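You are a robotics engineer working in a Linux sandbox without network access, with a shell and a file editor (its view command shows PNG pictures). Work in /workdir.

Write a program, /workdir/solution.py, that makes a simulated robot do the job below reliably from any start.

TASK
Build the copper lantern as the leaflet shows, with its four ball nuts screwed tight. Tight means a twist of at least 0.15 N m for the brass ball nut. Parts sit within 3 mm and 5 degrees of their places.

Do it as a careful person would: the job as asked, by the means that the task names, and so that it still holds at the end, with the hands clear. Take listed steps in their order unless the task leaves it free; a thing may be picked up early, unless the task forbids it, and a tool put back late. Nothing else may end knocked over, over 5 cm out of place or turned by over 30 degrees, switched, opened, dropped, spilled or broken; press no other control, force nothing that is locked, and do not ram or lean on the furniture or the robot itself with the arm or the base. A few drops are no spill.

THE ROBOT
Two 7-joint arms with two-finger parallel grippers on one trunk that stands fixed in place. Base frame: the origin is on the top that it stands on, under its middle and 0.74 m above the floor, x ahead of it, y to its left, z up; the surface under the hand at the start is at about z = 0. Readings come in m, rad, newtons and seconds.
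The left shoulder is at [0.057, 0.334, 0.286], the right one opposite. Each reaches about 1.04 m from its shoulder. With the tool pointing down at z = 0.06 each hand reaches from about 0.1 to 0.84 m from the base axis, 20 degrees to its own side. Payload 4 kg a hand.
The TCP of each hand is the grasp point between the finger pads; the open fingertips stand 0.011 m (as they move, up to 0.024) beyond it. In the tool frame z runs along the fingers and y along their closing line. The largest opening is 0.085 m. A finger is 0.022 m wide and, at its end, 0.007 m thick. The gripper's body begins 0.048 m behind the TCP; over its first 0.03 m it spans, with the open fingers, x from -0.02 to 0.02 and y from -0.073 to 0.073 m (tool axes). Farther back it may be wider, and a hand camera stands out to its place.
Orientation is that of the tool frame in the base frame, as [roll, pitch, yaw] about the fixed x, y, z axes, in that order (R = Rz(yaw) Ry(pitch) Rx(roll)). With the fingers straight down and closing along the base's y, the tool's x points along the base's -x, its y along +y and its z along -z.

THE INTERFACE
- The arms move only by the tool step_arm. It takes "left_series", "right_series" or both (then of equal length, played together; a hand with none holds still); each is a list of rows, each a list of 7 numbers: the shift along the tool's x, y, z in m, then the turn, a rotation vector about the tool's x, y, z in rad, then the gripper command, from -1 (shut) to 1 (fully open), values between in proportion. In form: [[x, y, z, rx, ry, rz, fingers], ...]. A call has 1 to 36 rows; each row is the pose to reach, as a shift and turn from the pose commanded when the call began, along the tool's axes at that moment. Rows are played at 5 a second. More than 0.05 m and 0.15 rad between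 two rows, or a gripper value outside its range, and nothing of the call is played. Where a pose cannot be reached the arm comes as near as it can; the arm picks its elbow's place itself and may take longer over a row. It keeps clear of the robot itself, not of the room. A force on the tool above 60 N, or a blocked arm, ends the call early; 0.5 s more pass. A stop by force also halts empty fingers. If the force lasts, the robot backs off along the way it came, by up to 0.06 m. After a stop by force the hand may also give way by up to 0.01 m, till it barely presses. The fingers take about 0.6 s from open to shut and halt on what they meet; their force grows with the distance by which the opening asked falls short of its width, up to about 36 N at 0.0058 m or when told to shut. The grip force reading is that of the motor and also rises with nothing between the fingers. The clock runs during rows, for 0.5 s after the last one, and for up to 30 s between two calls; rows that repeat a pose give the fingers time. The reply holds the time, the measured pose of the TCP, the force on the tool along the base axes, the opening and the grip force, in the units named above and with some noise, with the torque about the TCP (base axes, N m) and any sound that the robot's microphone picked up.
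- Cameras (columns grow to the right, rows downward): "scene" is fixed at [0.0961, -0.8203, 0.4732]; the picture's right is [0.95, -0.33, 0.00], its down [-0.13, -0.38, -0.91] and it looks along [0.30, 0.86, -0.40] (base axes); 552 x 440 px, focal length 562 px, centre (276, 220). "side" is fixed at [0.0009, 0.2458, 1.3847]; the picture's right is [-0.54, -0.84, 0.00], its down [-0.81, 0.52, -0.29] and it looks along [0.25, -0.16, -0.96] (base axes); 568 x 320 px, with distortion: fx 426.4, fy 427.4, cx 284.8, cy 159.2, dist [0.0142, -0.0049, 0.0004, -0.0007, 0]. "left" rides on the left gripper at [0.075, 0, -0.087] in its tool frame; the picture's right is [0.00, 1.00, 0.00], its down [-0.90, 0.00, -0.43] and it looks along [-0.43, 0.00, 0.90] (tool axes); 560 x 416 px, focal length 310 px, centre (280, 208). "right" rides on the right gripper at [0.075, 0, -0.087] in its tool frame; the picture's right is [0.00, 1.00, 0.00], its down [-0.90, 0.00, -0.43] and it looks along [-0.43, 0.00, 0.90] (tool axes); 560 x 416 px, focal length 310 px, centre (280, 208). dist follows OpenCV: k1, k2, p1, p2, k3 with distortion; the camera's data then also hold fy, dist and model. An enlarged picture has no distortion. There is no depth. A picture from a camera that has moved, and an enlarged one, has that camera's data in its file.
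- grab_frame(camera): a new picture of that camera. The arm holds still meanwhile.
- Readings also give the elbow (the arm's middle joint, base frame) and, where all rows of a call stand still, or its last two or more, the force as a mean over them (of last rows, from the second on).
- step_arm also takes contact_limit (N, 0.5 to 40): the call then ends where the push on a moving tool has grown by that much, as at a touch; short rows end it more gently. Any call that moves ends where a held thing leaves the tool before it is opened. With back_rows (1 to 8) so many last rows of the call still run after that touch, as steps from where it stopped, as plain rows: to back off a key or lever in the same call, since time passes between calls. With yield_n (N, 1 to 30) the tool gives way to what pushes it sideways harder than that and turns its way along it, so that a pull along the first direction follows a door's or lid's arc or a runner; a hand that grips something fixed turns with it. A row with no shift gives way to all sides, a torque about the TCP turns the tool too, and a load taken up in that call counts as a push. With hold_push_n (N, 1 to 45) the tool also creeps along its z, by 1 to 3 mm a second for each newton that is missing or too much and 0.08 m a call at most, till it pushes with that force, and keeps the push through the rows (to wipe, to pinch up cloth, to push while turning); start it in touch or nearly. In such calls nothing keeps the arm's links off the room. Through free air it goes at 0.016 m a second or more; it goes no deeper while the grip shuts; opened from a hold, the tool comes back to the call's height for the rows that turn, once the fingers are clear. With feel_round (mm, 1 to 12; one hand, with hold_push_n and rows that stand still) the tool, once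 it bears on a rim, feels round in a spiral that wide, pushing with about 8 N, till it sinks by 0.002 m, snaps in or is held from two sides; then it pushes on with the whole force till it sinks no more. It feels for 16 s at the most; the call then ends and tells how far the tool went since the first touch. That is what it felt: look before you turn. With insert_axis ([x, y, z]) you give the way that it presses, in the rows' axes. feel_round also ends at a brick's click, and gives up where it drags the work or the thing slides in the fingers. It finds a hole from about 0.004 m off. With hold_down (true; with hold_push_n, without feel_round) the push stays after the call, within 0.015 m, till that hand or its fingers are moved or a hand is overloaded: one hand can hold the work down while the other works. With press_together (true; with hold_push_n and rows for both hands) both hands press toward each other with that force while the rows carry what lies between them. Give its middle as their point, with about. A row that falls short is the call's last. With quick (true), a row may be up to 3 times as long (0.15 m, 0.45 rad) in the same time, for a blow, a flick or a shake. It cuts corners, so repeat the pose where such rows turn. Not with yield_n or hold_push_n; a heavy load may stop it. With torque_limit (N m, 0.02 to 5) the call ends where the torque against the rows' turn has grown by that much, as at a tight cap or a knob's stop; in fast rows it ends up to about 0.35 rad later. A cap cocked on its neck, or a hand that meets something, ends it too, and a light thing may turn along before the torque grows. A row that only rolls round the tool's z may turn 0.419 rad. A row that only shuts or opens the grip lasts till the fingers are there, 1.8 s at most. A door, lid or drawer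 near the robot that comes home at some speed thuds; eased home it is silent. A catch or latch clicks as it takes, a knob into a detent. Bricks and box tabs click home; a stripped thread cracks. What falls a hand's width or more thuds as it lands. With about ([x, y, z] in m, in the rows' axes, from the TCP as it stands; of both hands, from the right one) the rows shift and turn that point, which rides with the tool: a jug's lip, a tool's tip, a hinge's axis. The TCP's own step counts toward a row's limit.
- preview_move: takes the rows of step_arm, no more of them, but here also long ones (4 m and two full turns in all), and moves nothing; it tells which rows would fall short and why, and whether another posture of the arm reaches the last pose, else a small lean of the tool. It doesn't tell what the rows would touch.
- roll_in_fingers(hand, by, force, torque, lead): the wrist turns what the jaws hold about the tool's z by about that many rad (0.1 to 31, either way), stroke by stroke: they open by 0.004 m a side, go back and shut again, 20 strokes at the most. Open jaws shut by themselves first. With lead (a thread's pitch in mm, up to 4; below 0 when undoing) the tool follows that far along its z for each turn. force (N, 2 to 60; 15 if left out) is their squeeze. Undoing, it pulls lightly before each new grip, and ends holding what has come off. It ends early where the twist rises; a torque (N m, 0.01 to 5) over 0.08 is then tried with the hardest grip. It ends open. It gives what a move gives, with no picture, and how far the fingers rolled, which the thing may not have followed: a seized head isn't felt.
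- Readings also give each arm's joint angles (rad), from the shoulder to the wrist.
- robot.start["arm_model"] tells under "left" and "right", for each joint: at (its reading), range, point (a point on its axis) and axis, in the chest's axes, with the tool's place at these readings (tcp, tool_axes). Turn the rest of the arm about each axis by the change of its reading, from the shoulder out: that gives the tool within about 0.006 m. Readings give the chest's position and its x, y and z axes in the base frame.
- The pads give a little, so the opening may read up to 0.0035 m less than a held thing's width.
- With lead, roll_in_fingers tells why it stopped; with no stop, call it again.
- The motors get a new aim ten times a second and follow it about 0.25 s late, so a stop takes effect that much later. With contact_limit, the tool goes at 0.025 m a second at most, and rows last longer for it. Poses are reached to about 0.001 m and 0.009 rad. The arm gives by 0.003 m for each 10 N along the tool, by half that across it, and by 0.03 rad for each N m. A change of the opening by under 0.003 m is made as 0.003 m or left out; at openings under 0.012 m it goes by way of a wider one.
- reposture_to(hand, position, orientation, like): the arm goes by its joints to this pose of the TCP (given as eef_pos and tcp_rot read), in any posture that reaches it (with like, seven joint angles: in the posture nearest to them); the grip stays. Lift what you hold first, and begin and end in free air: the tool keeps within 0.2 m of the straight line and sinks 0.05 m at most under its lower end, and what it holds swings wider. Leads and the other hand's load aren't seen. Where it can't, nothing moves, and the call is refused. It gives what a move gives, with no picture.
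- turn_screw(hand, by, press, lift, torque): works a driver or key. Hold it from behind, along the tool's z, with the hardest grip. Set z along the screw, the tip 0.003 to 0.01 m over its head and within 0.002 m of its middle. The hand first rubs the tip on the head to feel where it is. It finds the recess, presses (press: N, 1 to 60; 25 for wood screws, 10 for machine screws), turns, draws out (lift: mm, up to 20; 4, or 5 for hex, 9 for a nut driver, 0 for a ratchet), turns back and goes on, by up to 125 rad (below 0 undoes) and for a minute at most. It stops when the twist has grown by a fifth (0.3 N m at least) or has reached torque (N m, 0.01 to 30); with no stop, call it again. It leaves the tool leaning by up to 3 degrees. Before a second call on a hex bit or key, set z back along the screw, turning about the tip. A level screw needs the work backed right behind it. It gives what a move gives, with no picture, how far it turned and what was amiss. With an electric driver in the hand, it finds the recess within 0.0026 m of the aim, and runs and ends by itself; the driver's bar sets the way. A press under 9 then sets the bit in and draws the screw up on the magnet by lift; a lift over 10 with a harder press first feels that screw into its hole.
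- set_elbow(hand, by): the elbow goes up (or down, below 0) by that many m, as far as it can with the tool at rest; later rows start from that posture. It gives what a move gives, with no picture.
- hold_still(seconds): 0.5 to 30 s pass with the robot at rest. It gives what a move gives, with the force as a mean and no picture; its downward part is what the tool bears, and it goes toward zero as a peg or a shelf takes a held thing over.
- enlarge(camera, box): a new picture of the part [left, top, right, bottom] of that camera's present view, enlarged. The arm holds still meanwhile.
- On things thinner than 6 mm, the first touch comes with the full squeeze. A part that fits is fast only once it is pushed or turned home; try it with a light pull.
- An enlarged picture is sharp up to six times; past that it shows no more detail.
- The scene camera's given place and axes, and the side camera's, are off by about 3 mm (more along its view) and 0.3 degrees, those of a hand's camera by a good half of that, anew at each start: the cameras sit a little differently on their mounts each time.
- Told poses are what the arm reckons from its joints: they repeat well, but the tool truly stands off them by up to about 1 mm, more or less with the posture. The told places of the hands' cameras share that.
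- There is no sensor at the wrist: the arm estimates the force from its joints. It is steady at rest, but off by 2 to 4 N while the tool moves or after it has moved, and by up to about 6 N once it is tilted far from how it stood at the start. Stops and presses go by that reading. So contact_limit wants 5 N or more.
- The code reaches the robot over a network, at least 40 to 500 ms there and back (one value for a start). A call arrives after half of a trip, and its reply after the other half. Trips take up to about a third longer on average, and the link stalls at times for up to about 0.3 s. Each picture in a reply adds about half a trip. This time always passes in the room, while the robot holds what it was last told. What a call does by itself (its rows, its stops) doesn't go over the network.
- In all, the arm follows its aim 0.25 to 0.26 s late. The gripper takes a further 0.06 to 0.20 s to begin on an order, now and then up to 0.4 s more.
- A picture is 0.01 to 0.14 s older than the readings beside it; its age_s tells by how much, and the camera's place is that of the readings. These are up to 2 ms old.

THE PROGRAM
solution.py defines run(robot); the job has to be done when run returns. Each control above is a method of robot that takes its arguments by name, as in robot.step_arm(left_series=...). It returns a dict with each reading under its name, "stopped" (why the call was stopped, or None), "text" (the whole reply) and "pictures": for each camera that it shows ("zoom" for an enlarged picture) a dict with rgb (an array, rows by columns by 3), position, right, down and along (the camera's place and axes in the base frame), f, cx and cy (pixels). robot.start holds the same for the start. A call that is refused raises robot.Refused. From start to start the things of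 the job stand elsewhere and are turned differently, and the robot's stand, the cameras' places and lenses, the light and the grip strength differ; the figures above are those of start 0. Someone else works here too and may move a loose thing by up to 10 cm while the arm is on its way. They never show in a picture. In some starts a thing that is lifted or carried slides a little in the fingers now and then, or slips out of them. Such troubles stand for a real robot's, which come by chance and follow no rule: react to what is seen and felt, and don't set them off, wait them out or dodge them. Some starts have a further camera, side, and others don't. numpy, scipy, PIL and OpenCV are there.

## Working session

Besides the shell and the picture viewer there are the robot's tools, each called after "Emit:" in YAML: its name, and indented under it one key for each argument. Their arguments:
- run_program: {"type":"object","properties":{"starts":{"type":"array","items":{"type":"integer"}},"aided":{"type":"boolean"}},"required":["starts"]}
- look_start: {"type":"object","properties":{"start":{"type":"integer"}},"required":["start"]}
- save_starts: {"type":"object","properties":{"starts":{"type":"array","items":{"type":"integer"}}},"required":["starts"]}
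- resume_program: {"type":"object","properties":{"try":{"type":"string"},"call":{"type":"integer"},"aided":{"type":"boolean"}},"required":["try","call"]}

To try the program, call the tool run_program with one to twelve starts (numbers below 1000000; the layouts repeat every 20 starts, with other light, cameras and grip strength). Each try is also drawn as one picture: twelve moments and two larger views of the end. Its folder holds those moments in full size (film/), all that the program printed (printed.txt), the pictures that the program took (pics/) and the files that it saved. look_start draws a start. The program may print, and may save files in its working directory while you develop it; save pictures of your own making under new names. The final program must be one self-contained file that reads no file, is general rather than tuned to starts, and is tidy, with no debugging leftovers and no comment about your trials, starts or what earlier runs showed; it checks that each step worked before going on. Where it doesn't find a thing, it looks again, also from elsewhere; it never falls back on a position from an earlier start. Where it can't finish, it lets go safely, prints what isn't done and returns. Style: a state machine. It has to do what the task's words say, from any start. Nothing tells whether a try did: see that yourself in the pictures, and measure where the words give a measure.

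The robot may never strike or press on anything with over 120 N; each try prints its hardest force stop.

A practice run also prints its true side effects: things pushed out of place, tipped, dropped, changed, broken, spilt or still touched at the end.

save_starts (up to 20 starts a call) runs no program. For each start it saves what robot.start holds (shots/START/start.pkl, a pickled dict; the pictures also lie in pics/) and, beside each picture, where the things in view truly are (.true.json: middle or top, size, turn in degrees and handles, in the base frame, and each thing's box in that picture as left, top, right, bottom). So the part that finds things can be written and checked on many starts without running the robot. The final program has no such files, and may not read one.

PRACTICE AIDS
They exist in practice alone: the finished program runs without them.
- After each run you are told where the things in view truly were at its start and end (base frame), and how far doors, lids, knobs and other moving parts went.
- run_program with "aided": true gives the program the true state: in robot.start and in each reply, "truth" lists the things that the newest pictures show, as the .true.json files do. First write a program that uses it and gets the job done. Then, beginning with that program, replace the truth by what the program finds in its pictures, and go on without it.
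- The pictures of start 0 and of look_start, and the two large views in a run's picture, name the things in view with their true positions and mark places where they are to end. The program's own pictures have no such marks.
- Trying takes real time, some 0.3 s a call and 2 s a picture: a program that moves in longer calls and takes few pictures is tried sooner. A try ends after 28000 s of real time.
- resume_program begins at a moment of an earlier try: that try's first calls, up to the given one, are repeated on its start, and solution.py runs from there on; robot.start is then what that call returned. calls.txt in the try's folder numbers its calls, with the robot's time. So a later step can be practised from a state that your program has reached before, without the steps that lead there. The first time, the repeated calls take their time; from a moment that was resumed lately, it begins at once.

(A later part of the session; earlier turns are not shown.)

```bash
cd /workdir; cat src/a_geometry.py src/b_models.py
```

```text
"""Builds the copper lantern with two arms, guided by the hand cameras."""
import enum
import functools
import itertools

import cv2
import numpy as np
from scipy import ndimage
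from scipy.optimize import least_squares
from scipy.spatial import ConvexHull
from scipy.spatial.transform import Rotation

MM = 0.001
UP = np.array([0.0, 0.0, 1.0])
QUARTERS = [k * np.pi / 2 for k in range(4)]


class Trouble(Exception):
    """A step did not work out; the state machine decides how to go on."""


# ---------------------------------------------------------------- poses (4 x 4)

def pose(position=(0, 0, 0), turn=(0, 0, 0)):
    T = np.eye(4)
    T[:3, :3] = Rotation.from_rotvec(np.array(turn, float)).as_matrix()
    T[:3, 3] = position
    return T


def upright(x=0.0, y=0.0, z=0.0, yaw=0.0):
    return pose((x, y, z), (0, 0, yaw))


def inv(T):
    out = np.eye(4)
    out[:3, :3] = T[:3, :3].T
    out[:3, 3] = -T[:3, :3].T @ T[:3, 3]
    return out


def apply(T, points):
    return np.asarray(points, float) @ T[:3, :3].T + T[:3, 3]


def shifted(T, by):
    out = T.copy()
    out[:3, 3] += by
    return out


def raised(T, by):
    return shifted(T, UP * by)


def turn_of(T):
    return Rotation.from_matrix(T[:3, :3]).as_rotvec()


def yaw_of(T):
    return np.arctan2(T[1, 0] - T[0, 1], T[0, 0] + T[1, 1])


def tilt_of(T):
    return np.arccos(np.clip(T[2, 2], -1, 1))


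def wrap(angle, period=2 * np.pi):
    return (angle + period / 2) % period - period / 2


def norm(v):
    return np.linalg.norm(v, axis=-1)


def unit(v):
    return v / np.maximum(norm(v), 1e-12)[..., None]


def apart(A, B):
    """Level distance between two poses."""
    return norm(A[:2, 3] - B[:2, 3])


# ---------------------------------------------------------------- models (drawn in mm)

class Solid:
    """A convex body, for clearances and for what hides what."""

    def __init__(self, corners):
        self.corners = np.array(corners, float) * MM
        hull = ConvexHull(self.corners)
        planes = np.unique(hull.equations.round(6), axis=0)
        self.normals, self.offsets = planes[:, :3], planes[:, 3]
        self.triangles = self.corners[hull.simplices]

    def gap(self, points):
        """Distance of points from the body (never too large), below 0 inside."""
        return (points @ self.normals.T + self.offsets).max(axis=-1)

    def hides(self, eye, points, grown):
        """Which points the body, grown by a margin, hides from the eye."""
        start = self.normals @ eye + self.offsets - grown
        slope = (points - eye) @ self.normals.T
        cross = -start / np.where(np.abs(slope) < 1e-9, 1e-9, slope)
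        enter = np.where(slope < -1e-9, cross, 0).max(axis=1)
        leave = np.where(slope < -1e-9, 1, cross).min(axis=1)
        return enter < np.minimum(leave, 1)

    def skin(self, spacing):
        points = []
        for a, b, c in self.triangles:
            n = int(max(norm(b - a), norm(c - a), norm(c - b)) / spacing) + 1
            i, j = np.triu_indices(n + 1)
            points.append(a + np.outer(i / n, b - a) + np.outer((j - i) / n, c - a))
        points = np.vstack(points)
        return points[np.unique((points / spacing).round(), axis=0, return_index=True)[1]]


def block(half_x, half_y, low, high, at=(0, 0)):
    return Solid([(at[0] + x, at[1] + y, z)
                  for x in (-half_x, half_x) for y in (-half_y, half_y) for z in (low, high)])


def drum(radius, low, high, at=(0, 0), top_at=None):
    angles = np.arange(16) * np.pi / 8
    return Solid([(x + radius * np.cos(a), y + radius * np.sin(a), z)
                  for a in angles for z, (x, y) in ((low, at), (high, top_at or at))])


# An edge is a row per sample: point, tangent and, for the outline of a round body, its radius.

def line(a, b, count, radius=0.0):
    a, b = np.array(a, float), np.array(b, float)
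    points = a + np.outer((np.arange(count) + 0.5) / count, b - a)
    return np.c_[points * MM, np.tile(unit(b - a), (count, 1)), np.full(count, radius * MM)]


def ring(radius, z, count, at=(0, 0)):
    a = (np.arange(count) + 0.5) * 2 * np.pi / count
    points = np.c_[at[0] + radius * np.cos(a), at[1] + radius * np.sin(a), np.full(count, z)]
    return np.c_[points * MM, -np.sin(a), np.cos(a), np.zeros((count, 2))]


def rectangle(half_x, half_y, z, counts, at=(0, 0)):
    x, y = at
    return np.vstack(
        [line((x - half_x, y + s * half_y, z), (x + half_x, y + s * half_y, z), counts[0]) for s in (-1, 1)]
        + [line((x + s * half_x, y - half_y, z), (x + s * half_x, y + half_y, z), counts[1]) for s in (-1, 1)])


def tube(radius, low, high, count, at=(0, 0)):
    return np.vstack([line((*at, low), (*at, high), count, s * radius) for s in (-1, 1)])


def dome(radius, z, count):
    edge = ring(0, z, count)
    edge[:, 6] = radius * MM
    return edge


def round_spots(radius, z, count=4):
    return ring(radius, z, count)[:, :3]


class Shape:
    """Outline, bodies and colour of one kind of thing. Its origin is the middle of its foot.

    `bold` edges show from afar and `fine` ones only from near by. `period` is the turn about z
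    after which it looks the same (0 if round). `spots` are points that show its `colour`.
    """

    def __init__(self, name, bold, fine, solids, period=0.0, colour=None, spots=None, stored_at=0):
        self.name, self.solids, self.period = name, solids, period
        self.bold, self.edges = np.vstack(bold), np.vstack(bold + fine)
        self.colour, self.spots = colour, spots
        self.stored_at = stored_at * MM
        self.corners = np.vstack([s.corners for s in solids])
        self.radius = norm(self.corners[:, :2]).max()
        self.height = self.corners[:, 2].max()
        self.middle = UP * self.height / 2


RODS = [(52, 52), (-52, 52), (-52, -52), (52, -52)]
ROD_TIPS = [edge for at in RODS for edge in (ring(2, 145, 12, at), tube(3, 135.5, 143, 5, at))]

BASE = Shape(
    "lantern base",
    [rectangle(68, 68, 25, (10, 10)), ring(19.5, 25, 12)]
    + [rectangle(43.1, 3.5, 25, (6, 1), (0, s)) for s in (-52, 52)]
    + [rectangle(3.5, 43.1, 25, (1, 6), (s, 0)) for s in (-52, 52)],
    [rectangle(68, 68, 25, (16, 16)), rectangle(68, 68, 0, (8, 8)), ring(19.5, 25, 28)]
    + [rectangle(43.1, 3.5, 25, (8, 2), (0, s)) for s in (-52, 52)]
    + [rectangle(3.5, 43.1, 25, (2, 8), (s, 0)) for s in (-52, 52)]
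    + [tube(2.8, 32, 132, 12, at) for at in RODS] + ROD_TIPS,
    [block(68, 68, 0, 25)] + [drum(3, 25, 145, at) for at in RODS],
    np.pi / 2, "walnut", np.vstack([round_spots(26, 25), round_spots(42, 25, 6)]))

HOLDER = Shape(
    "candle holder",
    [ring(23.5, 36, 32)],
    [ring(23.5, 36, 28), ring(21.1, 36, 48), ring(23.5, 26, 40), ring(17.9, 6.8, 40), ring(17.9, 0.6, 40)],
    [drum(23.5, 26, 36), drum(17.9, 0, 7), drum(6, 7, 26)],
    0, "copper", round_spots(15, 33, 6))

TEA_LIGHT = Shape(
    "tea light",
    [ring(19.1, 18.4, 32)], [ring(19.1, 18.4, 48), ring(19, 0, 40), tube(19, 3, 16, 4)], [drum(19, 0, 18.5)],
    0, "white", round_spots(12, 19, 6))

POST = Shape(
    "post",
    [ring(7.45, 100, 12), ring(4.3, 100, 8), tube(7.45, 10, 90, 6)],
    [ring(7.45, 100, 32), ring(4.3, 100, 20), tube(7.45, 8, 92, 18), ring(7.45, 93.3, 24), ring(7.45, 0, 40)],
    [drum(7.4, 0, 100)],
    0, "metal", np.array([(0, 0, z * MM) for z in (30, 50, 70, 85)]), stored_at=10)

PANE = Shape(
    "pane",
    [rectangle(41.45, 2.2, 110, (10, 1))]
    + [line((x, y, 20), (x, y, 106), 3) for x in (-41.8, 41.8) for y in (-2.4, 2.4)],
    [rectangle(41.45, 2.2, 110, (12, 0))]
    + [line((s * x, -1.4, z), (s * x, 1.4, z), 12) for s in (-1, 1) for x, z in ((41.45, 110), (41.8, 0.4))]
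    + [line((x, -1.4, 105), (x, 1.4, 105), 4) for x in (-41.8, 41.8)]
    + [line((x, y, 3), (x, y, 104), 12) for x in (-41.8, 41.8) for y in (-2.4, 2.4)],
    [block(41.8, 2.4, 0, 110)],
    np.pi, "metal", np.array([(0, 0, z * MM) for z in (40, 60, 80, 100)]), stored_at=6)

FRAME = Shape(
    "top frame",
    [rectangle(65.9, 65.9, 10, (10, 10)), rectangle(37, 37, 10, (6, 6))] + [ring(4.9, 10, 4, at) for at in RODS],
    [rectangle(65.9, 65.9, 10, (22, 22)), rectangle(37, 37, 10, (14, 14)), rectangle(66, 66, 0, (10, 10))]
    + [ring(4.9, 10, 12, at) for at in RODS],
    [block(66, 15, 0, 10, (0, s)) for s in (-51, 51)] + [block(15, 66, 0, 10, (s, 0)) for s in (-51, 51)],
    np.pi / 2, "walnut", round_spots(58, 10, 8), stored_at=12)

NUT = Shape(
    "ball nut",
    [ring(12.9, 14, 24)], [ring(12.9, 14, 56), ring(12.9, 3.7, 48), dome(9, 14.4, 32), ring(9.1, 14, 24)],
    [drum(12.7, 3.7, 14), drum(7, 0, 20)],
    0, "brass", np.vstack([round_spots(5, 20, 3), round_spots(9.5, 14, 5)]), stored_at=10)

ROOF = Shape(
    "roof",
    [rectangle(39, 39, 6.5, (8, 8)), ring(6, 73, 6)]
    + [line((x, y, 7), (x / 5, y / 5, 46), 3) for x in (-39, 39) for y in (-39, 39)],
    [rectangle(39, 39, 6.5, (18, 18)), ring(6, 73, 24), tube(9, 57, 69, 6)],
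    [Solid([(x, y, z) for x in (-39, 39) for y in (-39, 39) for z in (4, 6.5)] + [(0, 0, 55)]),
     drum(9, 55, 71), drum(6, 71, 73)],
    np.pi / 2, "copper", round_spots(30, 18, 8))

POST_RACK = Shape("post rack", [rectangle(52, 104.5, 10, (10, 18))], [],
                  [block(52, 104.5, 0, 10)] + [drum(3, 10, 40, (-32, y)) for y in (-78, -26, 26, 78)], 2 * np.pi)
PANE_RACK = Shape("pane rack", [rectangle(55, 100, 19, (10, 18))], [], [block(55, 100, 0, 19)], np.pi)
FRAME_REST = Shape("frame rest", [rectangle(8, 36, 12, (1, 14))], [],
                   [block(8, 60, 0, 12)] + [block(60, 8, 0, 12, (0, y)) for y in (-51, 51)], np.pi)

# The robot's own stand: two arm pedestals with their shoulders, and the camera mast.
STAND = ([drum(49, 0, 220, (60, y)) for y in (-330, 330)] + [drum(62, 220, 340, (60, y)) for y in (-330, 330)]
         + [drum(59, 0, 85), block(98, 34, 83, 108, (-17, 0)), drum(23, 100, 800, (2, 0), (-180, 0))])


def fingertip_reach(opening):
    """How far the fingertips stand beyond the TCP; the fingers swing forward as they shut."""
    return np.sqrt(0.057 ** 2 - (opening / 2 - 0.006) ** 2) - 0.033


def finger_solids(opening):
    half, tip = opening / 2 / MM, fingertip_reach(opening) / MM
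    elbow = 63 + 10 * half / 42.5
    pad = [(half, tip), (half + 7.5, tip), (half + 14, tip - 7), (half + 14, tip - 38), (half, tip - 38)]
    link = [(half, tip - 37), (half + 20, tip - 35), (half + 31, tip - 44), (elbow, -62), (elbow, -86), (4, -86)]
    return [Solid([(x, side * y, z) for x in (-width, width) for y, z in outline])
            for side in (-1, 1) for width, outline in ((11, pad), (20, link))]


HAND_BODY = [block(20, 42, -100, -48), drum(39, -180, -96), block(12, 16, -121, -79, (-43, 0)),
             block(18, 14, -119, -79, (83, 0)), block(17, 7, -128, -97, (52, 0)),
             block(25, 47, -168, -135, (59, 0)), drum(47, -360, -180)]


@functools.cache
def hand_skin(opening_mm):
    """Points all over the hand and wrist, in the tool frame."""
    return np.vstack([s.skin(0.005) for s in finger_solids(opening_mm * MM)]
                     + [s.skin(0.009) for s in HAND_BODY[:-1]] + [HAND_BODY[-1].skin(0.02)])
```

```bash
cd /workdir; cat src/c_vision.py
```

```text
# ---------------------------------------------------------------- vision

def camera_pose(picture):
    axes = np.column_stack([picture[k] for k in ("right", "down", "along")])
    return pose(picture["position"], Rotation.from_matrix(axes).as_rotvec())


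class Lens:
    """One hand camera: its told mount, and the mounting error and colour cast found for it."""

    def __init__(self, picture, tool):
        self.mount = inv(tool) @ camera_pose(picture)
        self.f, self.size = picture["f"], np.array(picture["rgb"].shape[1::-1])
        self.error = np.eye(4)
        self.table_colours = []


class View:
    """One picture of a hand camera, with the hand's pose at that moment."""

    def __init__(self, picture, lens, tool, opening):
        self.lens, self.rgb, self.tool = lens, picture["rgb"], tool
        self.f, self.centre = picture["f"], np.array([picture["cx"], picture["cy"]]) - 0.5
        self.size = np.array(self.rgb.shape[1::-1])
        self.smooth = cv2.GaussianBlur(self.rgb.astype(np.float32), (0, 0), 0.8)
        self.fields = {}
        self.clear = np.zeros(self.rgb.shape[:2], np.uint8)
        self.clear[3:-3, 3:-3] = 1
        for solid in finger_solids(opening):
            corners = apply(inv(lens.mount @ lens.error), solid.corners)
            corners = corners[:, None] + np.array([(1, 1, 0), (1, -1, 0), (-1, 1, 0), (-1, -1, 0)]) * 2 * MM
            outline = cv2.convexHull(self.pixels(corners).reshape(-1, 2).astype(np.int32))
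            cv2.fillConvexPoly(self.clear, outline, 0)

    @property
    def camera(self):
        return self.tool @ self.lens.mount @ self.lens.error

    def pixels(self, seen):
        """Pixels of points that are given in the camera's frame."""
        return seen[..., :2] / np.maximum(seen[..., 2:], 0.01) * self.f + self.centre

    def project(self, points):
        return self.pixels(apply(inv(self.camera), points))

    def scale(self, point):
        """Pixels per metre at a point."""
        return self.f / max(apply(inv(self.camera), point)[2], 0.03)

    def sample(self, layer, pixels):
        index = np.clip((pixels + 0.5).astype(np.int32), 0, self.size - 1)
        return layer[index[..., 1], index[..., 0]]

    def shows(self, pixels):
        return self.sample(self.clear, pixels) > 0

    def tints(self):
        """Red, blue and lightness of each pixel, against the table's own."""
        red, green, blue = np.log(self.smooth + 4).transpose(2, 0, 1)
        tints = np.dstack([red - green, blue - green, green])
        greenish = (tints[..., 0] < 0.03) & (tints[..., 1] < 0) & (green > 4) & (self.clear > 0)
        if greenish.mean() > 0.2:
            self.lens.table_colours.append(np.median(tints[greenish], axis=0))
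        if not self.lens.table_colours:
            return tints - np.median(tints[self.clear > 0], axis=0)
        return tints - np.median(self.lens.table_colours, axis=0)

    def colour(self, name):
        if name not in self.fields:
            red, blue, light = self.tints.transpose(2, 0, 1)
            glint = (light > 0.4) & (red > 0.05)
            table = (np.abs(red) < 0.08) & (np.abs(blue) < 0.09) & (light > -1.2) & (light < 0.45)
            self.fields[name] = {
                "table": table,
                "any": ~table,
                "white": (light > 0.3) & (red < 0.2) & (blue > -0.07),
                "walnut": (red > 0.2) & (blue > -0.3) & (light < 0.4),
                "copper": (red > 0.3) | glint,
                "brass": (blue < -0.25) & (red < 0.5) | glint,
                "metal": (red > 0.3) | (blue < -0.3) | glint}[name]
        return self.fields[name]

    def edge_field(self, blur):
        """Edge direction as a complex number of twice its angle, spread over `blur` pixels."""
        blur = round(max(blur, 0.7) * 2) / 2
        if blur not in self.fields:
            dx, dy = (cv2.Sobel(self.smooth, cv2.CV_32F, *d, scale=1 / 8) for d in ((1, 0), (0, 1)))
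            power = (dx * dx + dy * dy).sum(axis=2)
            field = np.dstack([(dx * dx - dy * dy).sum(axis=2), 2 * (dx * dy).sum(axis=2)]) / (power + 30)[..., None]
            field = cv2.GaussianBlur(field, (0, 0), blur) * self.clear[..., None] * np.hypot(1, blur / 1.5)
            self.fields[blur] = field[..., 0] + 1j * field[..., 1]
        return self.fields[blur]

    def trace(self, edges, poses):
        """Pixels, unit normals and camera-frame points of model edges, for a stack of poses."""
        seen = inv(self.camera) @ poses
        points = edges[:, :3] @ seen[:, :3, :3].transpose(0, 2, 1) + seen[:, None, :3, 3]
        tangents = edges[:, 3:6] @ seen[:, :3, :3].transpose(0, 2, 1)
        rounded = edges[:, 6] != 0
        if rounded.any():
            centre, axis, radius = points[:, rounded], tangents[:, rounded], edges[rounded, 6:]
            across = centre - axis * (centre * axis).sum(axis=-1, keepdims=True)
            sine = np.minimum(np.abs(radius) / np.maximum(norm(across), 1e-6)[..., None], 1)
            points[:, rounded] += (radius * np.sqrt(1 - sine ** 2) * unit(np.cross(axis, centre))
                                   - np.abs(radius) * sine * unit(across))
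        along = unit(tangents[..., :2] * points[..., 2:] - points[..., :2] * tangents[..., 2:])
        return self.pixels(points), along[..., ::-1] * (1, -1), points

    def unhidden(self, points, bodies):
        """Which camera-frame points show; bodies are (solids, pose, margin)."""
        shown = self.shows(self.pixels(points))
        for solids, T, margin in bodies:
            to_body = inv(T) @ self.camera
            for solid in solids:
                shown[shown] = ~solid.hides(to_body[:3, 3], apply(to_body, points[shown]), margin)
        return shown

    def faint(self):
        """The change per pixel below which an edge is lost in the picture's grain."""
        return 1.0 + 2.5 * np.percentile(norm(np.diff(self.smooth[::4], axis=1)), 35)

    def nearest_edges(self, pixels, normals, reach):
        """Distance in pixels along each normal to the likeliest edge, and how clear that is (0 to 1)."""
        steps = np.arange(-np.ceil(reach) - 1.5, np.ceil(reach) + 1.6, 0.5)
        profiles = []
        for aside in (-1.5, 0, 1.5):
            at = (pixels + normals[:, ::-1] * (aside, -aside))[:, None] + normals[:, None] * steps[:, None]
            profiles.append(cv2.remap(self.smooth, at.astype(np.float32), None, cv2.INTER_CUBIC,
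                                      borderMode=cv2.BORDER_REPLICATE))
        profile, askew = sum(profiles) / 3, norm(profiles[2] - profiles[0])[:, 2:-2] / 3
        slope = norm(profile[:, 2:] - profile[:, :-2])
        before, here, after, steps = slope[:, :-2], slope[:, 1:-1], slope[:, 2:], steps[2:-2]
        power = ((here > before) & (here >= after)) * np.maximum(here ** 2 - 2 * askew ** 2, 0)
        clarity = power ** 2 / (power ** 2 + self.faint ** 4)
        best = np.arange(len(pixels)), (clarity * power ** 0.25 * np.exp(-(steps / reach) ** 2 * 1.5)).argmax(axis=1)
        bend = np.minimum(before[best] - 2 * here[best] + after[best], -1e-6)
        return steps[best[1]] + np.clip(0.25 * (before[best] - after[best]) / bend, -0.5, 0.5), clarity[best]


class Match:
    """A fitted pose, the share of its visible edges that the pictures confirm, and their number."""

    def __init__(self, T, share, count):
        self.T, self.share, self.count = T, share, count


def own_body(shape, T):
    return shape.solids, T, -0.4 * MM


def visible_edges(view, shape, edges, T, others):
    return edges[view.unhidden(view.trace(edges, T[None])[2][0], [own_body(shape, T)] + others)]


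def edge_scores(view, edges, poses, blur):
    """How well a picture's edges bear out each pose."""
    field = view.edge_field(blur * view.scale(poses[len(poses) // 2, :3, 3]))
    scores = []
    for part in np.array_split(poses, len(poses) * len(edges) // 200000 + 1):
        pixels, normals, _ = view.trace(edges, part)
        shown = view.shows(pixels).mean(axis=1)
        agree = (view.sample(field, pixels) * (normals[..., 0] - 1j * normals[..., 1]) ** 2).real
        scores.append(agree.mean(axis=1) / np.maximum(shown, 0.6))
    return np.concatenate(scores)


def moved_about(pivot, moves, T):
    """T after each move (shift and turn, in the axes of the pivot)."""
    steps = np.tile(np.eye(4), (len(moves), 1, 1))
    steps[:, :3, :3] = Rotation.from_rotvec(moves[:, 3:]).as_matrix()
    steps[:, :3, 3] = moves[:, :3]
    return pivot @ steps @ (inv(pivot) @ T)


def fit(shape, start, views, doubt, others=(), pivot=None, first=None, reach=2 * MM, edges=None):
    """Pulls the model's edges onto the pictures' edges.

    `start` is the expected pose and `doubt` its uncertainty (three shifts, three turns) about
    `pivot`. The search begins at the move `first` from there and looks `reach` far.
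    """
    pivot = start if pivot is None else pivot
    edges = shape.edges if edges is None else edges
    move = np.zeros(6) if first is None else np.array(first, float)
    probes, doubt = np.vstack([np.zeros(6), np.eye(6) * 1e-5]), np.array(doubt, float)
    for turn, width in enumerate((reach, reach * 0.7, reach * 0.4, 0.6 * MM, 0.5 * MM, 0.5 * MM)):
        T = moved_about(pivot, move[None], start)[0]
        if turn in (0, 3):
            shown = [(view, visible_edges(view, shape, edges, T, list(others))) for view in views]
            shown = [(view, rows) for view, rows in shown if len(rows) > 5]
            if not shown:
                return Match(T, 0.0, 0)
        slopes, misses, noise, spread, found = [], [], [], [], []
        for view, rows in shown:
            pixels, normals, points = view.trace(rows, moved_about(pivot, move + probes, start))
            scale = view.f / np.maximum(points[0, :, 2], 0.03)
            miss, hit = view.nearest_edges(pixels[0], normals[0], max(width * np.median(scale), 2.0))
            slopes.append(((pixels[1:] - pixels[0]) * normals[0]).sum(axis=2).T / 1e-5)
            misses.append(miss)
            found.append(hit)
            noise.append(0.3 + 0.1 * MM * scale)
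            spread.append(np.maximum(0.4 * width * scale, noise[-1]))
        slopes, misses, noise, spread, found = map(np.concatenate, (slopes, misses, noise, spread, found))
        step = np.zeros(6)
        for _ in range(4):
            weights = found / (1 + ((misses - slopes @ step) / spread) ** 2) / noise ** 2 * min(1, 40 / len(misses))
            step = np.linalg.solve((slopes.T * weights) @ slopes + np.diag(doubt ** -2.0),
                                   (slopes.T * weights) @ misses - move / doubt ** 2)
        move += step
    confirmed = found * (np.abs(misses - slopes @ step) < 2.2 * noise)
    return Match(moved_about(pivot, move[None], start)[0], confirmed.mean(), len(confirmed))


def peaks(points, scores, spacing, count):
    """Indices of the best scores whose points lie at least `spacing` apart."""
    scores, chosen = scores.copy(), []
    while len(chosen) < count and len(scores) and scores.max() > -np.inf:
        chosen.append(scores.argmax())
        scores[norm(points - points[chosen[-1]]) < spacing] = -np.inf
    return chosen


def locate(shape, start, views, spans, doubt, others=(), pivot=None, step=1.0 * MM, edges=None):
    """Searches a grid of moves within `spans` of a pose, and fits the most promising ones."""
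    pivot = start if pivot is None else pivot
    edges = shape.edges if edges is None else edges
    lever = norm(apply(start, edges[:, :3]) - pivot[:3, 3]).max()
    steps = np.array([step] * 3 + [1.5 * step / lever] * 3)
    counts = np.round(np.array(spans) / steps).astype(int)
    grid = np.stack(np.meshgrid(*(np.arange(-n, n + 1) for n in counts)), axis=-1).reshape(-1, 6)
    poses, scores = moved_about(pivot, grid * steps, start), np.zeros(len(grid))
    for view in views:
        rows = visible_edges(view, shape, edges, start, list(others))
        if len(rows) > 5:
            scores += edge_scores(view, rows[::len(rows) // 120 + 1], poses, 0.6 * step) * len(rows)
    matches = [fit(shape, start, views, doubt, others, pivot, grid[k] * steps, 1.3 * step, edges)
               for k in peaks(grid, scores, 1.9, 4)]
    return max(matches, key=lambda m: m.share * np.sqrt(m.count))


def resting_doubt(shape):
    """Uncertainty of a thing that stands on something level."""
    return [0.02, 0.02, 0.5 * MM, 0.02 if shape is PANE else 0.002, 0.002, 0.3 if shape.period else 1e-6]


def best_of(values, needed):
    """Mean of the `needed` best values over the views (rows)."""
    return np.sort(values, axis=0)[-needed:].mean(axis=0)


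def colour_share(view, shape, T, others=()):
    """Share of the shape's spots that have its colour; None where they don't show."""
    spots = apply(inv(view.camera) @ T, shape.spots)
    shown = view.unhidden(spots, list(others))
    if shown.mean() < 0.5:
        return None
    return view.sample(view.colour(shape.colour), view.pixels(spots[shown])).mean()


def detect(shape, views, places, others=(), count=1):
    """Looks for upright things of a shape with their feet at the given places; the best come first."""
    needed, votes = min(2, len(views)), []
    for view in views:
        pixels = view.project(places[:, None] + shape.spots)
        votes.append((view.sample(view.colour(shape.colour), pixels) & view.shows(pixels)).mean(axis=1))
    places = places[best_of(np.array(votes), needed) > 0.7]
    yaws = np.arange(0, shape.period, 4.5 * MM / shape.radius) if shape.period else [0]
    poses = np.tile([upright(yaw=a) for a in yaws], (len(places), 1, 1, 1))
    poses[..., :3, 3] = places[:, None]
    scores = np.zeros((len(views), *poses.shape[:2]))
    for k, view in enumerate(views):
        near = view.shows(view.project(places + UP * shape.bold[0, 2]))
        if near.any():
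            scores[k, near] = edge_scores(view, shape.bold, poses[near].reshape(-1, 4, 4), 1.5 * MM).reshape(
                -1, len(yaws))
    scores = best_of(scores, needed)
    proposals = [poses[k, scores[k].argmax()] for k in peaks(places, scores.max(axis=1), 0.012, 3 * count + 5)]
    matches = []
    for T in proposals:
        good = [v for v in views if (colour_share(v, shape, T, others) or 0) > 0.5]
        good = sorted(good, key=lambda v: apart(v.camera, T))[:3]
        if len(good) >= needed:
            matches.append(fit(shape, T, good, resting_doubt(shape), others, reach=3 * MM))
    places = np.array([m.T[:3, 3] for m in matches])
    return [matches[k] for k in peaks(places, np.array([m.share for m in matches]), 0.02, count + 3)]


def calibrate(lens, views, T):
    """Finds a camera's mounting error from views of the base under several headings."""
    marks = np.array([(x, y, z) for x, y in RODS for z in (25, 145)]) * MM
    for spans, doubt in (((6 * MM, 6 * MM, 0, 0, 0, 0.04), 0.02), ((0,) * 6, 0.01)):
        matches = [locate(BASE, T, [view], spans, [0.01, 0.01, 0.004, doubt, doubt, 0.1], step=1.5 * MM)
                   for view in views]
        seen = [(view, view.project(apply(m.T, marks))) for view, m in zip(views, matches) if m.share > 0.5]
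        if len(seen) < 3:
            raise Trouble("the base did not show well enough to check the camera")

        def misses(x):
            lens.error = pose(x[:3], x[3:6])
            points = apply(T @ pose(x[6:9], x[9:]), marks)
            sizes = [(view.project(points) - pixels).ravel() / view.scale(T[:3, 3]) for view, pixels in seen]
            return np.r_[np.concatenate(sizes) / (0.4 * MM), x[:3] / (2 * MM), x[3:6] / 0.004,
                         (x[8] + T[2, 3]) / (0.2 * MM), x[9:11] / 0.002]

        x = least_squares(misses, np.zeros(12), x_scale=1e-3, loss="soft_l1").x
        if np.median(np.abs(misses(x))) > 1.5:
            lens.error = np.eye(4)
            raise Trouble("the views of the base disagree")
        T = upright(*apply(T, x[6:9])[:2], 0, yaw_of(T) + x[11])
    return T
```

```bash
cd /workdir; cat src/d_arm.py
```

```text
# ---------------------------------------------------------------- arms

UPPER_ARM, FOREARM, HAND_LENGTH = 0.4208, 0.3143, 0.31
WIDEST = 0.085
LONGEST_CALL = 36
SETTLING_ROWS = 4
PITCH = 1 * MM


def tool_pose(position, heading, lean=0.0):
    """Fingers down, the camera standing out toward `heading`, the fingers leaning that way too."""
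    return upright(*position, heading) @ pose(turn=(np.pi, 0, 0)) @ pose(turn=(0, lean, 0))


def heading_of(tool):
    return np.arctan2(tool[0, 1], -tool[1, 1])


def lean_of(tool):
    return np.arctan2(tool[2, 0], -tool[2, 2])


def blend(start, end, share):
    return shifted(start @ pose(turn=share * turn_of(inv(start) @ end)), share * (end - start)[:3, 3])


def straight(start, end, stride=0.04):
    """Poses along the straight way from one pose to another."""
    count = int(max(norm((end - start)[:3, 3]) / stride, norm(turn_of(inv(start) @ end)) / 0.12)) + 1
    return [blend(start, end, k / count) for k in range(1, count + 1)]


def nearest_on(path, T):
    """The pose on a path that lies nearest to T."""
    options = []
    for a, b in zip(path, path[1:]):
        way = b[:3, 3] - a[:3, 3]
        options.append(blend(a, b, np.clip((T - a)[:3, 3] @ way / max(way @ way, 1e-12), 0, 1)))
    return min(options, key=lambda option: mismatch(option, T))


def mismatch(A, B):
    """One length for how far two poses differ in place and turn."""
    return norm(A[:3, 3] - B[:3, 3]) + 0.1 * norm(turn_of(inv(A) @ B))


class Arm:
    """One arm with its gripper and camera. `at` is the measured pose and `aim` the commanded one."""

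    def __init__(self, robot, side):
        self.robot, self.side = robot, side
        self.sign = 1 if side == "left" else -1
        self.shoulder = np.array([0.057, 0.334 * self.sign, 0.286])
        self.read(robot.start)
        self.aim, self.asked = self.at, WIDEST
        self.lens = Lens(robot.start["pictures"][side], self.at)
        self.parking = tool_pose((0.33, 0.55 * self.sign, 0.38), -self.sign * (np.pi / 2 - 0.2))

    def read(self, reply):
        turn = Rotation.from_euler("xyz", reply[self.side + "_tcp_rot"]).as_rotvec()
        self.at = pose(reply[self.side + "_eef_pos"], turn)
        self.opening = reply[self.side + "_grip_width"]
        self.joints = np.array(reply[self.side + "_joint angles"])
        return reply

    # ------------------------------------------------------------ reach

    def posture(self, tool):
        """Joint angles for a pose with the elbow on top, and the span from shoulder to wrist."""
        wrist = tool[:3, 3] - HAND_LENGTH * tool[:3, 2] - self.shoulder
        azimuth, span = np.arctan2(wrist[1], wrist[0]), norm(wrist)
        elbow = np.arccos(np.clip((span ** 2 - UPPER_ARM ** 2 - FOREARM ** 2) / (2 * UPPER_ARM * FOREARM), -1, 1))
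        lift = np.arccos(wrist[2] / span) - np.arctan2(FOREARM * np.sin(elbow), UPPER_ARM + FOREARM * np.cos(elbow))
        hand = inv(upright(yaw=azimuth) @ pose(turn=(0, lift + elbow, 0))) @ tool
        swivel = wrap(np.arctan2(hand[1, 2], hand[0, 2]), np.pi)
        hand = upright(yaw=-swivel) @ hand
        bend, roll = np.arctan2(hand[0, 2], hand[2, 2]), np.arctan2(-hand[1, 0], -hand[1, 1])
        return np.array([-azimuth, lift, 0, elbow, swivel, bend, roll]) * ([self.sign, 1] * 4)[:7], span

    def strain(self, tool):
        """How near a pose comes to the arm's limits: 0 at ease, infinite out of reach."""
        joints, span = self.posture(tool)
        spare = np.array([(span - 0.252) / 0.03, (0.722 - span) / 0.04, (1.95 - abs(joints[5])) / 0.3,
                          (2.85 - abs(joints[6])) / 0.4, (1.3 - abs(joints[4])) / 0.8, (2.1 - abs(joints[0])) / 0.3])
        return np.inf if spare.min() < 0 else (np.maximum(1 - spare, 0) ** 2).sum()

    def way(self, start, end):
        """A path through free air that keeps off the shoulder and never winds the wrist past its stop."""
        ends = []
        for tool in (start, end):
            x, y, _ = tool[:3, 3] - HAND_LENGTH * tool[:3, 2] - self.shoulder
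            azimuth = np.arctan2(y, x)
            ends.append((np.hypot(x, y), azimuth, tool[2, 3], wrap(heading_of(tool) - azimuth), lean_of(tool)))
        first, last = np.array(ends)
        if start is self.aim:
            first[3] = wrap(first[3] + self.sign * self.joints[6]) - self.sign * self.joints[6]
        sweep, nearest = last[1] - first[1], min(first[0], last[0], 0.32)

        def between(share):
            radius, azimuth, z, twist, lean = first + (last - first) * share
            radius = max(radius * np.cos(sweep / 2) / max(np.cos((share - 0.5) * sweep), 1e-3), nearest)
            tool = tool_pose((0, 0, z), azimuth + twist, lean)
            tool[:2, 3] = self.shoulder[:2] + radius * np.array([np.cos(azimuth), np.sin(azimuth)])
            return shifted(tool, HAND_LENGTH * tool[:3, 2] * (1, 1, 0))

        for count in itertools.count(2, 2):
            shares = np.linspace(0, 1, count + 1)[1:-1]
            path = [between(s - np.sin(2 * np.pi * s) / (4 * np.pi)) for s in shares] + [end]
            steps = [inv(a) @ b for a, b in zip([start] + path, path)]
            if all(norm(D[:3, 3]) < 0.047 and norm(turn_of(D)) < 0.145 for D in steps) or count > 200:
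                return path

    def can_follow(self, stations):
        """Asks the robot whether the arm gets through these poses, one after the other."""
        ways = [self.way(a, b) for a, b in zip([self.aim] + stations, stations)]
        path = [T for way in ways for T in way[::-(len(way) // (LONGEST_CALL // len(ways)) + 1)][::-1]]
        try:
            reply = self.robot.preview_move(**{self.side + "_series": self.rows(path)})
        except self.robot.Refused:
            return True
        return "every row is in reach" in reply["text"]

    # ------------------------------------------------------------ moves

    def rows(self, path):
        steps = [inv(self.aim) @ T for T in path]
        return [[*D[:3, 3].tolist(), *turn_of(D).tolist(), 2 * self.asked / WIDEST - 1] for D in steps]

    def play(self, path, **options):
        """Follows a list of poses; returns why the arm stopped early, or None."""
        while path:
            rows = list(itertools.takewhile(lambda row: norm(row[3:6]) < 3, self.rows(path[:LONGEST_CALL])))
            played, path = [self.aim] + path[:len(rows)], path[len(rows):]
            reply = self.read(self.robot.step_arm(**{self.side + "_series": rows}, **options))
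            self.aim = nearest_on(played, self.at) if reply["stopped"] else played[-1]
            if mismatch(self.aim, self.at) > 0.012:
                self.aim = self.at
                return reply["stopped"] or "the arm fell short"
            if reply["stopped"]:
                return reply["stopped"]
        return None

    def follow(self, path, **options):
        stop = self.play(path, **options)
        if stop:
            raise Trouble(f"{self.side} arm: {stop}")

    def settle_at(self, tool):
        """At rest in free air the tool follows its aim closely, so what remains is a slip in `aim`."""
        slip = mismatch(self.aim, self.at)
        self.aim = blend(self.aim, self.at, 1 if slip > 2 * MM else 0.3)
        if slip > 2 * MM:
            self.follow(straight(self.aim, tool) + [tool] * SETTLING_ROWS)

    def swing(self, tool):
        """Goes through free air and comes to rest."""
        self.follow(self.way(self.aim, tool) + [tool] * SETTLING_ROWS)
        self.settle_at(tool)

    def slide(self, tool, stride=0.03):
        """Goes straight and comes to rest."""
        self.follow(straight(self.aim, tool, stride) + [tool] * SETTLING_ROWS)
        self.settle_at(tool)

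    def nudge(self, by):
        self.follow([shifted(self.aim, by)] * SETTLING_ROWS)

    def feel(self, path, force):
        """Follows a path until the hand meets this force; returns whether it did."""
        stop = self.play(path + path[-1:] * SETTLING_ROWS, contact_limit=force)
        if stop and "as much as was asked" not in stop:
            raise Trouble(f"{self.side} arm: {stop}")
        return bool(stop)

    def rise_to(self, z):
        """Goes straight up, gently at first."""
        if z > self.aim[2, 3] + 0.002:
            eased = raised(self.aim, min(z - self.aim[2, 3], 0.016))
            self.follow(straight(self.aim, eased, 0.0045) + straight(eased, raised(eased, z - eased[2, 3]), 0.025))

    def grip(self, opening):
        self.asked = opening
        self.follow([self.aim] * 4)

    def roll(self, by, torque):
        """Turns a nut on; returns how far the fingers rolled and whether they met the torque."""
        reply = self.read(self.robot.roll_in_fingers(hand=self.side, by=by, force=20, torque=torque, lead=PITCH / MM))
        self.aim, self.asked = self.at, self.opening
        return reply["fingers rolled"], "the torque asked" in (reply["stopped"] or "")

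    def park(self):
        """Goes out of the other arm's way, and puts the elbow back on top."""
        if mismatch(self.aim, self.parking) < 0.01:
            return
        self.swing(self.parking)
        if np.abs(self.joints - self.posture(self.parking)[0]).max() > 0.6:
            self.unwind()

    def unwind(self):
        self.read(self.robot.reposture_to(
            hand=self.side, position=self.parking[:3, 3].tolist(), like=self.posture(self.parking)[0].tolist(),
            orientation=Rotation.from_matrix(self.parking[:3, :3]).as_euler("xyz").tolist()))
        self.read(self.robot.hold_still(seconds=1))
        self.aim = self.at

    def look(self, points=None, margin=0.01):
        """A picture of the hand camera, enlarged round some points if they are given."""
        whole = self.lens.size
        corner, size = np.zeros(2), whole
        if points is not None:
            seen = apply(inv(self.at @ self.lens.mount @ self.lens.error), points)
            depths = np.maximum(seen[:, 2:], 0.03)
            low = np.clip(((seen[:, :2] - margin) / depths).min(axis=0) * self.lens.f + whole / 2, 0, whole)
            high = np.clip(((seen[:, :2] + margin) / depths).max(axis=0) * self.lens.f + whole / 2, 0, whole)
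            size = whole * np.clip(((high - low) / whole).max(), 1 / 5, 1)
            corner = np.clip((low + high - size) / 2, 0, whole - size)
        reply = self.robot.enlarge(camera=self.side, box=[round(v) for v in (*corner, *(corner + size))])
        return View(reply["pictures"]["zoom"], self.lens, self.at, self.opening)
```

```bash
cd /workdir; cat src/e_world.py
```

```text
# ---------------------------------------------------------------- the leaflet

ALL_ROUND = np.arange(24) * np.pi / 12
LEANS = np.radians([0, 10, -10, 20, -20, 30, -30])
CLEAR_HEIGHT = 0.175        # whatever travels keeps above this
THREAD = 6.5 * MM           # how far a nut runs down its rod


class Job:
    """One step of the leaflet: where its parts go and how they are handled (given in mm).

    `seats` are (x, y, z, yaw) on the base, and `entry` is how far above its seat a part can first
    touch. `grips` are (x, y, fingertip height, heading) on the part, across `width`.
    """

    def __init__(self, shape, seats, entry, width, grips, squeeze=0.0, may_lean=True):
        self.shape, self.entry, self.width, self.squeeze = shape, entry * MM, width * MM, squeeze * MM
        self.seats = [upright(x * MM, y * MM, z * MM, yaw) for x, y, z, yaw in seats]
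        self.grip_places, self.leans = grips, LEANS if may_lean else LEANS[:1]
        self.straddle = self.width + 16 * MM
        self.turns = np.arange(0, 6.2, shape.period) if shape.period else ALL_ROUND

    def grips(self, lean):
        """Poses of the tool in the part's frame."""
        pad, corner = 6 * MM, 11 * MM * abs(np.sin(lean))
        back = pose((0, 0, pad - fingertip_reach(self.width)))
        return [tool_pose((x * MM, y * MM, tip * MM + pad * np.cos(lean) + corner), heading, lean) @ back
                for x, y, tip, heading in self.grip_places]


def all_round(tip):
    return [(0, 0, tip, heading) for heading in ALL_ROUND]


LEAFLET = [
    Job(HOLDER, [(0, 0, 20, 0)], 5, 47.2, all_round(13)),
    Job(TEA_LIGHT, [(0, 0, 47.5, 0)], 9, 38, all_round(11), squeeze=35, may_lean=False),
    Job(POST, [(x, y, 26, 0) for x, y in RODS], 119, 15, all_round(67)),
    Job(PANE, [(52 * np.sin(a), -52 * np.cos(a), 14, a) for a in QUARTERS], 11, 4.6,
        [(0, 0, 78, heading) for heading in (0, np.pi)]),
    Job(FRAME, [(0, 0, 126, 0)], 19, 29,
        [(51 * np.sin(a), -51 * np.cos(a), -6, a + flip) for a in QUARTERS for flip in (0, np.pi)]),
    Job(NUT, [(*RODS[k], 136, 0) for k in (0, 2, 1, 3)], 9, 25.4, all_round(2.5), may_lean=False),
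    Job(ROOF, [(0, 0, 131, 0)], 4, 18, all_round(50)),
]
JOBS = {job.shape: job for job in LEAFLET}


# ---------------------------------------------------------------- what is on the table

TABLE_CORNER = np.array([-0.08, -0.8, 0.0])
TABLE_CELLS = np.mgrid[-0.08:0.70:0.003, -0.8:0.62:0.003].reshape(2, -1).T
VOXEL, VOXEL_COUNTS = 0.008, (98, 178, 38)
FOUND = 0.45                # least share of a thing's edges that pictures from afar have to bear out
ROWS = {POST: (POST_RACK, 52 * MM, 32 * MM), PANE: (PANE_RACK, 48 * MM, 0)}


class Thing:
    """A part or a rack. `seat` is its pose on the base once it is fitted."""

    def __init__(self, shape, T):
        self.shape, self.T, self.seat, self.stagings = shape, T, None, 0

    @property
    def corners(self):
        return apply(self.T, self.shape.corners)

    def gap(self, points):
        local = apply(inv(self.T), points)
        return np.min([solid.gap(local) for solid in self.shape.solids], axis=0)

    def covers(self, cells, margin):
        """Which cells of the table lie within a margin of its outline, seen from above."""
        outline = ConvexHull(self.corners[:, :2]).equations
        return (cells @ outline[:, :2].T + outline[:, 2]).max(axis=1) < margin


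def best_row(matches, spacing):
    """The row of four evenly spaced places that the matches bear out best, or None."""
    places, shares = np.array([m.T[:2, 3] for m in matches]), np.array([m.share for m in matches])
    rows = [a + np.outer(first + np.arange(4), unit(b - a) * spacing)
            for a, b in itertools.permutations(places, 2) if abs(norm(b - a) - spacing) < 5 * MM
            for first in (-2, -1, 0)]
    return max(rows, default=None,
               key=lambda row: (shares * np.maximum(1 - (norm(row[:, None] - places) / 0.012) ** 2, 0)).max(1).sum())


def crowding(gap):
    return (max(0.016 - gap, 0) / 0.01) ** 2


class World:
    """The things found so far, and the room that unknown things may take up."""

    def __init__(self):
        self.base, self.things, self.mistaken = None, [], []
        self.room = None

    def all_of(self, shape):
        return [thing for thing in self.things if thing.shape is shape]

    def loose(self, shape):
        return [thing for thing in self.all_of(shape) if thing.seat is None]

    def fitted(self):
        return [thing for thing in self.things if thing.seat is not None]

    def free_seats(self, job):
        taken = [thing.seat for thing in self.all_of(job.shape) if thing.seat is not None]
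        return [seat for seat in job.seats if all(apart(seat, other) > 0.01 for other in taken)]

    def bodies(self, but=()):
        return [(thing.shape.solids, thing.T, 0.7 * MM) for thing in self.things if thing not in but]

    def move_base(self, T):
        self.base.T = T
        for thing in self.fitted():
            thing.T = T @ thing.seat

    def lantern(self):
        """The base with all that is fitted, as one shape. Panes have play, so they only hide."""
        edges, solids = [BASE.edges], list(BASE.solids)
        for thing in self.fitted():
            rows = thing.shape.edges if thing.shape is FRAME else thing.shape.edges[::2]
            solids += [Solid(apply(thing.seat, solid.corners) / MM) for solid in thing.shape.solids]
            if thing.shape is not PANE:
                edges.append(np.c_[apply(thing.seat, rows[:, :3]), rows[:, 3:6] @ thing.seat[:3, :3].T, rows[:, 6]])
        edges = np.vstack(edges)
        bold = np.arange(len(edges)) % (len(edges) // 150) == 0
        return Shape("lantern", [edges[bold]], [edges[~bold]], solids, BASE.period, "any", round_spots(62, 25, 8))

    # ------------------------------------------------------------ taking stock

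    def places(self, shape):
        """Where a part of this shape could stand: on the free table, or on its own rack."""
        cells, heights = TABLE_CELLS, np.zeros(len(TABLE_CELLS))
        for thing in self.things:
            if thing.shape is POST_RACK and shape in (NUT, POST) or thing.shape is PANE_RACK and shape is PANE:
                heights[thing.covers(cells, 0)] = shape.stored_at
            elif thing.shape is FRAME_REST and shape is FRAME:
                heights[thing.covers(cells, 0.02)] = shape.stored_at
            else:
                heights[thing.covers(cells, 0.005)] = np.nan
        if shape in (POST, PANE, FRAME) and not self.all_of({POST: POST_RACK, PANE: PANE_RACK}.get(shape, FRAME_REST)):
            heights += shape.stored_at
        return np.c_[cells, heights][~np.isnan(heights)]

    def find_base(self, views):
        matches = detect(BASE, views, np.c_[TABLE_CELLS, np.zeros(len(TABLE_CELLS))])
        if not matches or matches[0].share < FOUND:
            raise Trouble("the lantern base was not found")
        self.base = Thing(BASE, matches[0].T)
        self.things = [self.base]

    def find_lantern(self, views):
        """Finds the base again, with whatever it carries by now."""
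        lantern, before = self.lantern(), self.base.T
        cells = TABLE_CELLS[norm(TABLE_CELLS - before[:2, 3]) < 0.15]
        found = detect(lantern, views, np.c_[cells, np.zeros(len(cells))])[:1]
        starts = [before] + [m.T @ upright(yaw=a) for m in found for a in QUARTERS]
        nearest = sorted(views, key=lambda view: apart(view.camera, starts[-1]))[:4]
        best = max((fit(lantern, T, nearest, resting_doubt(BASE)) for T in starts),
                   key=lambda m: m.share - 0.02 * abs(wrap(yaw_of(m.T) - yaw_of(before))))
        if best.share < FOUND:
            raise Trouble("the lantern was not found")
        self.move_base(best.T)

    def find_parts(self, views):
        """Forgets the loose parts and finds them anew."""
        self.things = [thing for thing in self.things if thing.shape not in JOBS or thing.seat is not None]
        for shape in (FRAME, ROOF, PANE, POST, HOLDER, TEA_LIGHT, NUT):
            if self.free_seats(JOBS[shape]):
                self.find(shape, views)

    def find(self, shape, views):
        missing = len(self.free_seats(JOBS[shape]))
        matches = [m for m in detect(shape, views, self.places(shape), self.bodies(), missing) if m.share > FOUND]
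        matches.sort(key=lambda m: any(t.shape is shape and apart(t.T, m.T) < 0.008 for t in self.mistaken))
        if shape in ROWS and not self.all_of(ROWS[shape][0]):
            matches = self.find_rack(shape, matches, views)
        self.things += [Thing(shape, m.T) for m in matches[:missing]]
        if shape is FRAME and matches and not self.all_of(FRAME_REST):
            self.find_frame_rest(matches[0].T, views)

    def find_rack(self, shape, matches, views):
        """Adds the rack under a row of parts; returns the matches with those of the row first."""
        rack, spacing, offset = ROWS[shape]
        row = best_row(matches, spacing) if len(matches) > 1 else None
        if row is None:
            return matches
        x, y = row[-1] - row[0]
        guesses = [upright(*row.mean(axis=0), 0, np.arctan2(y, x) + a) @ pose((offset, 0, 0)) for a in QUARTERS[1::2]]
        best = max((locate(rack, T, views, (3 * MM, 3 * MM, 0, 0, 0, 0.04), resting_doubt(rack), step=1.5 * MM)
                    for T in guesses), key=lambda m: m.share)
        self.things.append(Thing(rack, best.T))
        return sorted(matches, key=lambda m: norm(row - m.T[:2, 3]).min() > 0.01)

    def find_frame_rest(self, T, views):
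        """The frame lies on a bar that runs across its window one way or the other."""
        def bare(rest):
            spots = apply(rest, [(0, y * MM, 12 * MM) for y in (-28, -22, 22, 28)])
            return sum(view.sample(view.colour("table"), view.project(spots)).sum()
                       for view in views if view.shows(view.project(spots)).all())

        self.things.append(Thing(FRAME_REST, min((upright(*T[:2, 3], 0, yaw_of(T) + a) for a in QUARTERS[:2]),
                                                 key=bare)))

    def map_room(self, views):
        """Whatever no camera saw through, down to the table or to a known thing, counts as taken."""
        centres = TABLE_CORNER + VOXEL * (np.indices(VOXEL_COUNTS).reshape(3, -1).T + 0.5)
        known = [solid.corners for solid in STAND] + [apply(thing.T, solid.corners)
                                                      for thing in self.things for solid in thing.shape.solids]
        free = np.zeros(len(centres), bool)
        for view in views:
            explained = view.colour("table").astype(np.uint8)
            for corners in known:
                if apply(inv(view.camera), corners)[:, 2].min() > 0.03:
                    cv2.fillConvexPoly(explained, cv2.convexHull(view.project(corners).astype(np.int32)), 1)
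            explained = cv2.morphologyEx(explained, cv2.MORPH_CLOSE, np.ones((7, 7), np.uint8))
            free |= view.sample(explained * view.clear, view.project(centres)) > 0
        taken = np.logical_and.accumulate(~free.reshape(VOXEL_COUNTS), axis=2)
        self.room = VOXEL * (ndimage.distance_transform_edt(~taken) - ndimage.distance_transform_edt(taken) - 0.5)

    # ------------------------------------------------------------ clearance

    def stranger_gap(self, points):
        index = ((points - TABLE_CORNER) / VOXEL).astype(int)
        index = index[((index >= 0) & (index < VOXEL_COUNTS)).all(axis=1)]
        return self.room[tuple(index.T)].min(initial=1)

    def tightness(self, tool, opening, taken):
        """How crowded the hand is at a pose: 0 with room to spare, infinite where it would touch."""
        points = apply(tool, hand_skin(round(opening / MM)))
        low = points[points[:, 2] < 0.23]
        gaps = [np.inf if points[:, 2].min() > 1.5 * MM else 0]
        gaps += [solid.gap(points[::3]).min() - 0.008 for solid in STAND if solid.gap(tool[:3, 3]) < 0.3]
        for thing in self.things:
            near = low[norm(low[:, :2] - thing.T[:2, 3]) < thing.shape.radius + 0.02]
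            near = near[near[:, 2] < thing.corners[:, 2].max() + 0.02]
            gap = thing.gap(near).min(initial=1)
            gaps.append(gap + 0.012 if thing is taken and gap > 2 * MM else gap)
        if min(gaps) < 1.0 * MM:
            return np.inf
        return sum(map(crowding, gaps)) + 2 * crowding(max(self.stranger_gap(points) - 0.01, -0.04))


# ---------------------------------------------------------------- planning

class Plan:
    """Which arm takes which part by which grip, and where it goes: a seat, or a spot on the table."""

    def __init__(self, cost, arm, thing, grip, goal, seat):
        self.cost, self.arm, self.thing, self.grip, self.goal, self.seat = cost, arm, thing, grip, goal, seat
        self.origin = None


def overhead(foot, grip):
    """The tool's pose with the part straight above `foot`, at travelling height."""
    return raised(foot, CLEAR_HEIGHT - foot[2, 3] + 8 * MM * (grip[2, 3] < 0.02)) @ grip


def viewpoint(foot, grip):
    """Where the goal is looked at from; a part that is held off its middle is moved out of the view."""
    aside = (foot @ grip)[:3, 1] * inv(grip)[1, 3]
    return shifted(overhead(foot, grip), 2.6 * aside)


class Planner:
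    """Weighs the ways of moving one of a job's parts."""

    def __init__(self, world, arms, job):
        self.world, self.arms, self.job, self.known = world, arms, job, {}

    def cost(self, arm, foot, grip, taken=None):
        """What speaks against this arm holding a part at `foot`."""
        tool = foot @ grip
        key = (tool.round(4) + 0.0).tobytes()
        if (arm, key) not in self.known:
            high = [overhead(foot, grip)] + ([] if taken else [viewpoint(foot, grip)])
            self.known[arm, key] = max(arm.strain(T) for T in [tool] + high)
            if self.job.shape is NUT and not taken:
                self.known[arm, key] += abs(arm.posture(tool)[0][6])
        if self.known[arm, key] < np.inf and key not in self.known:
            self.known[key] = self.world.tightness(tool, self.job.straddle, taken)
        return self.known[arm, key] + self.known.get(key, 0)

    def plans(self, things, goals, lean):
        """Goals are (pose, seat) pairs. The cheapest plans come first."""
        plans = []
        for arm, thing in itertools.product(self.arms, things):
            picks = sorted(((self.cost(arm, thing.T, grip, thing), grip) for grip in self.job.grips(lean)),
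                           key=lambda pick: pick[0])
            for pick_cost, grip in picks[:8]:
                if pick_cost == np.inf:
                    break
                ways = [(self.cost(arm, T @ upright(yaw=turn), grip)
                         + 0.05 * abs(wrap(yaw_of(T) + turn - yaw_of(thing.T))), T @ upright(yaw=turn), seat)
                        for T, seat in goals for turn in self.job.turns]
                cost, goal, seat = min(ways, key=lambda way: way[0])
                if cost < np.inf:
                    plans.append(Plan(pick_cost + cost + 4 * abs(lean), arm, thing, grip, goal, seat))
        return sorted(plans, key=lambda plan: plan.cost)

    def free_spots(self, arms):
        """Roomy places on the table from which one of the arms takes a part with ease, best first."""
        cells = np.mgrid[0.12:0.56:0.02, -0.44:0.45:0.02].reshape(2, -1).T
        points = np.c_[cells, np.full(len(cells), 0.004)]
        others = [thing.gap(points) for thing in self.world.things] + [solid.gap(points) for solid in STAND]
        room = np.min(others + [[self.world.stranger_gap(point[None]) for point in points]], axis=0)
        scores = np.minimum(room - self.job.shape.radius, 0.06) - 0.05 * norm(cells - self.world.base.T[:2, 3])
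        easy = np.any([np.abs(norm(cells - arm.shoulder[:2]) - 0.46) < 0.16 for arm in arms], axis=0)
        scores[~easy | (room < self.job.shape.radius + 0.015)] = -np.inf
        return [upright(*cells[k]) for k in peaks(cells, scores, 0.05, 12)]

    def staging_plans(self):
        """Plans that first set a part down where it can be taken straight to its seat."""
        seats = [self.world.base.T @ seat @ upright(yaw=turn)
                 for seat in self.world.free_seats(self.job) for turn in self.job.turns]
        fitters = [arm for arm in self.arms
                   if any(self.cost(arm, T, grip) < 6 for T in seats for grip in self.job.grips(0)[:8])]
        if self.job.shape in (PANE, FRAME) or not fitters:
            return []
        goals = [(T, None) for T in self.free_spots(fitters)]
        return self.best_leaning(goals, LEANS)

    def direct_plans(self):
        goals = [(self.world.base.T @ seat, seat) for seat in self.world.free_seats(self.job)]
        return self.best_leaning(goals, self.job.leans)

    def best_leaning(self, goals, leans):
        plans = []
        for lean in leans:
            if not plans or plans[0].cost > 4 * abs(lean) + 2:
                plans = sorted(plans + self.plans(self.world.loose(self.job.shape), goals, lean), key=lambda p: p.cost)
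        return plans

    def all_plans(self):
        plans = self.direct_plans()
        if not plans or plans[0].cost > 6:
            detours = self.staging_plans()
            for plan in detours:
                plan.cost += 5 + 10 * plan.thing.stagings
            plans += detours
        return sorted(plans, key=lambda plan: plan.cost)
```

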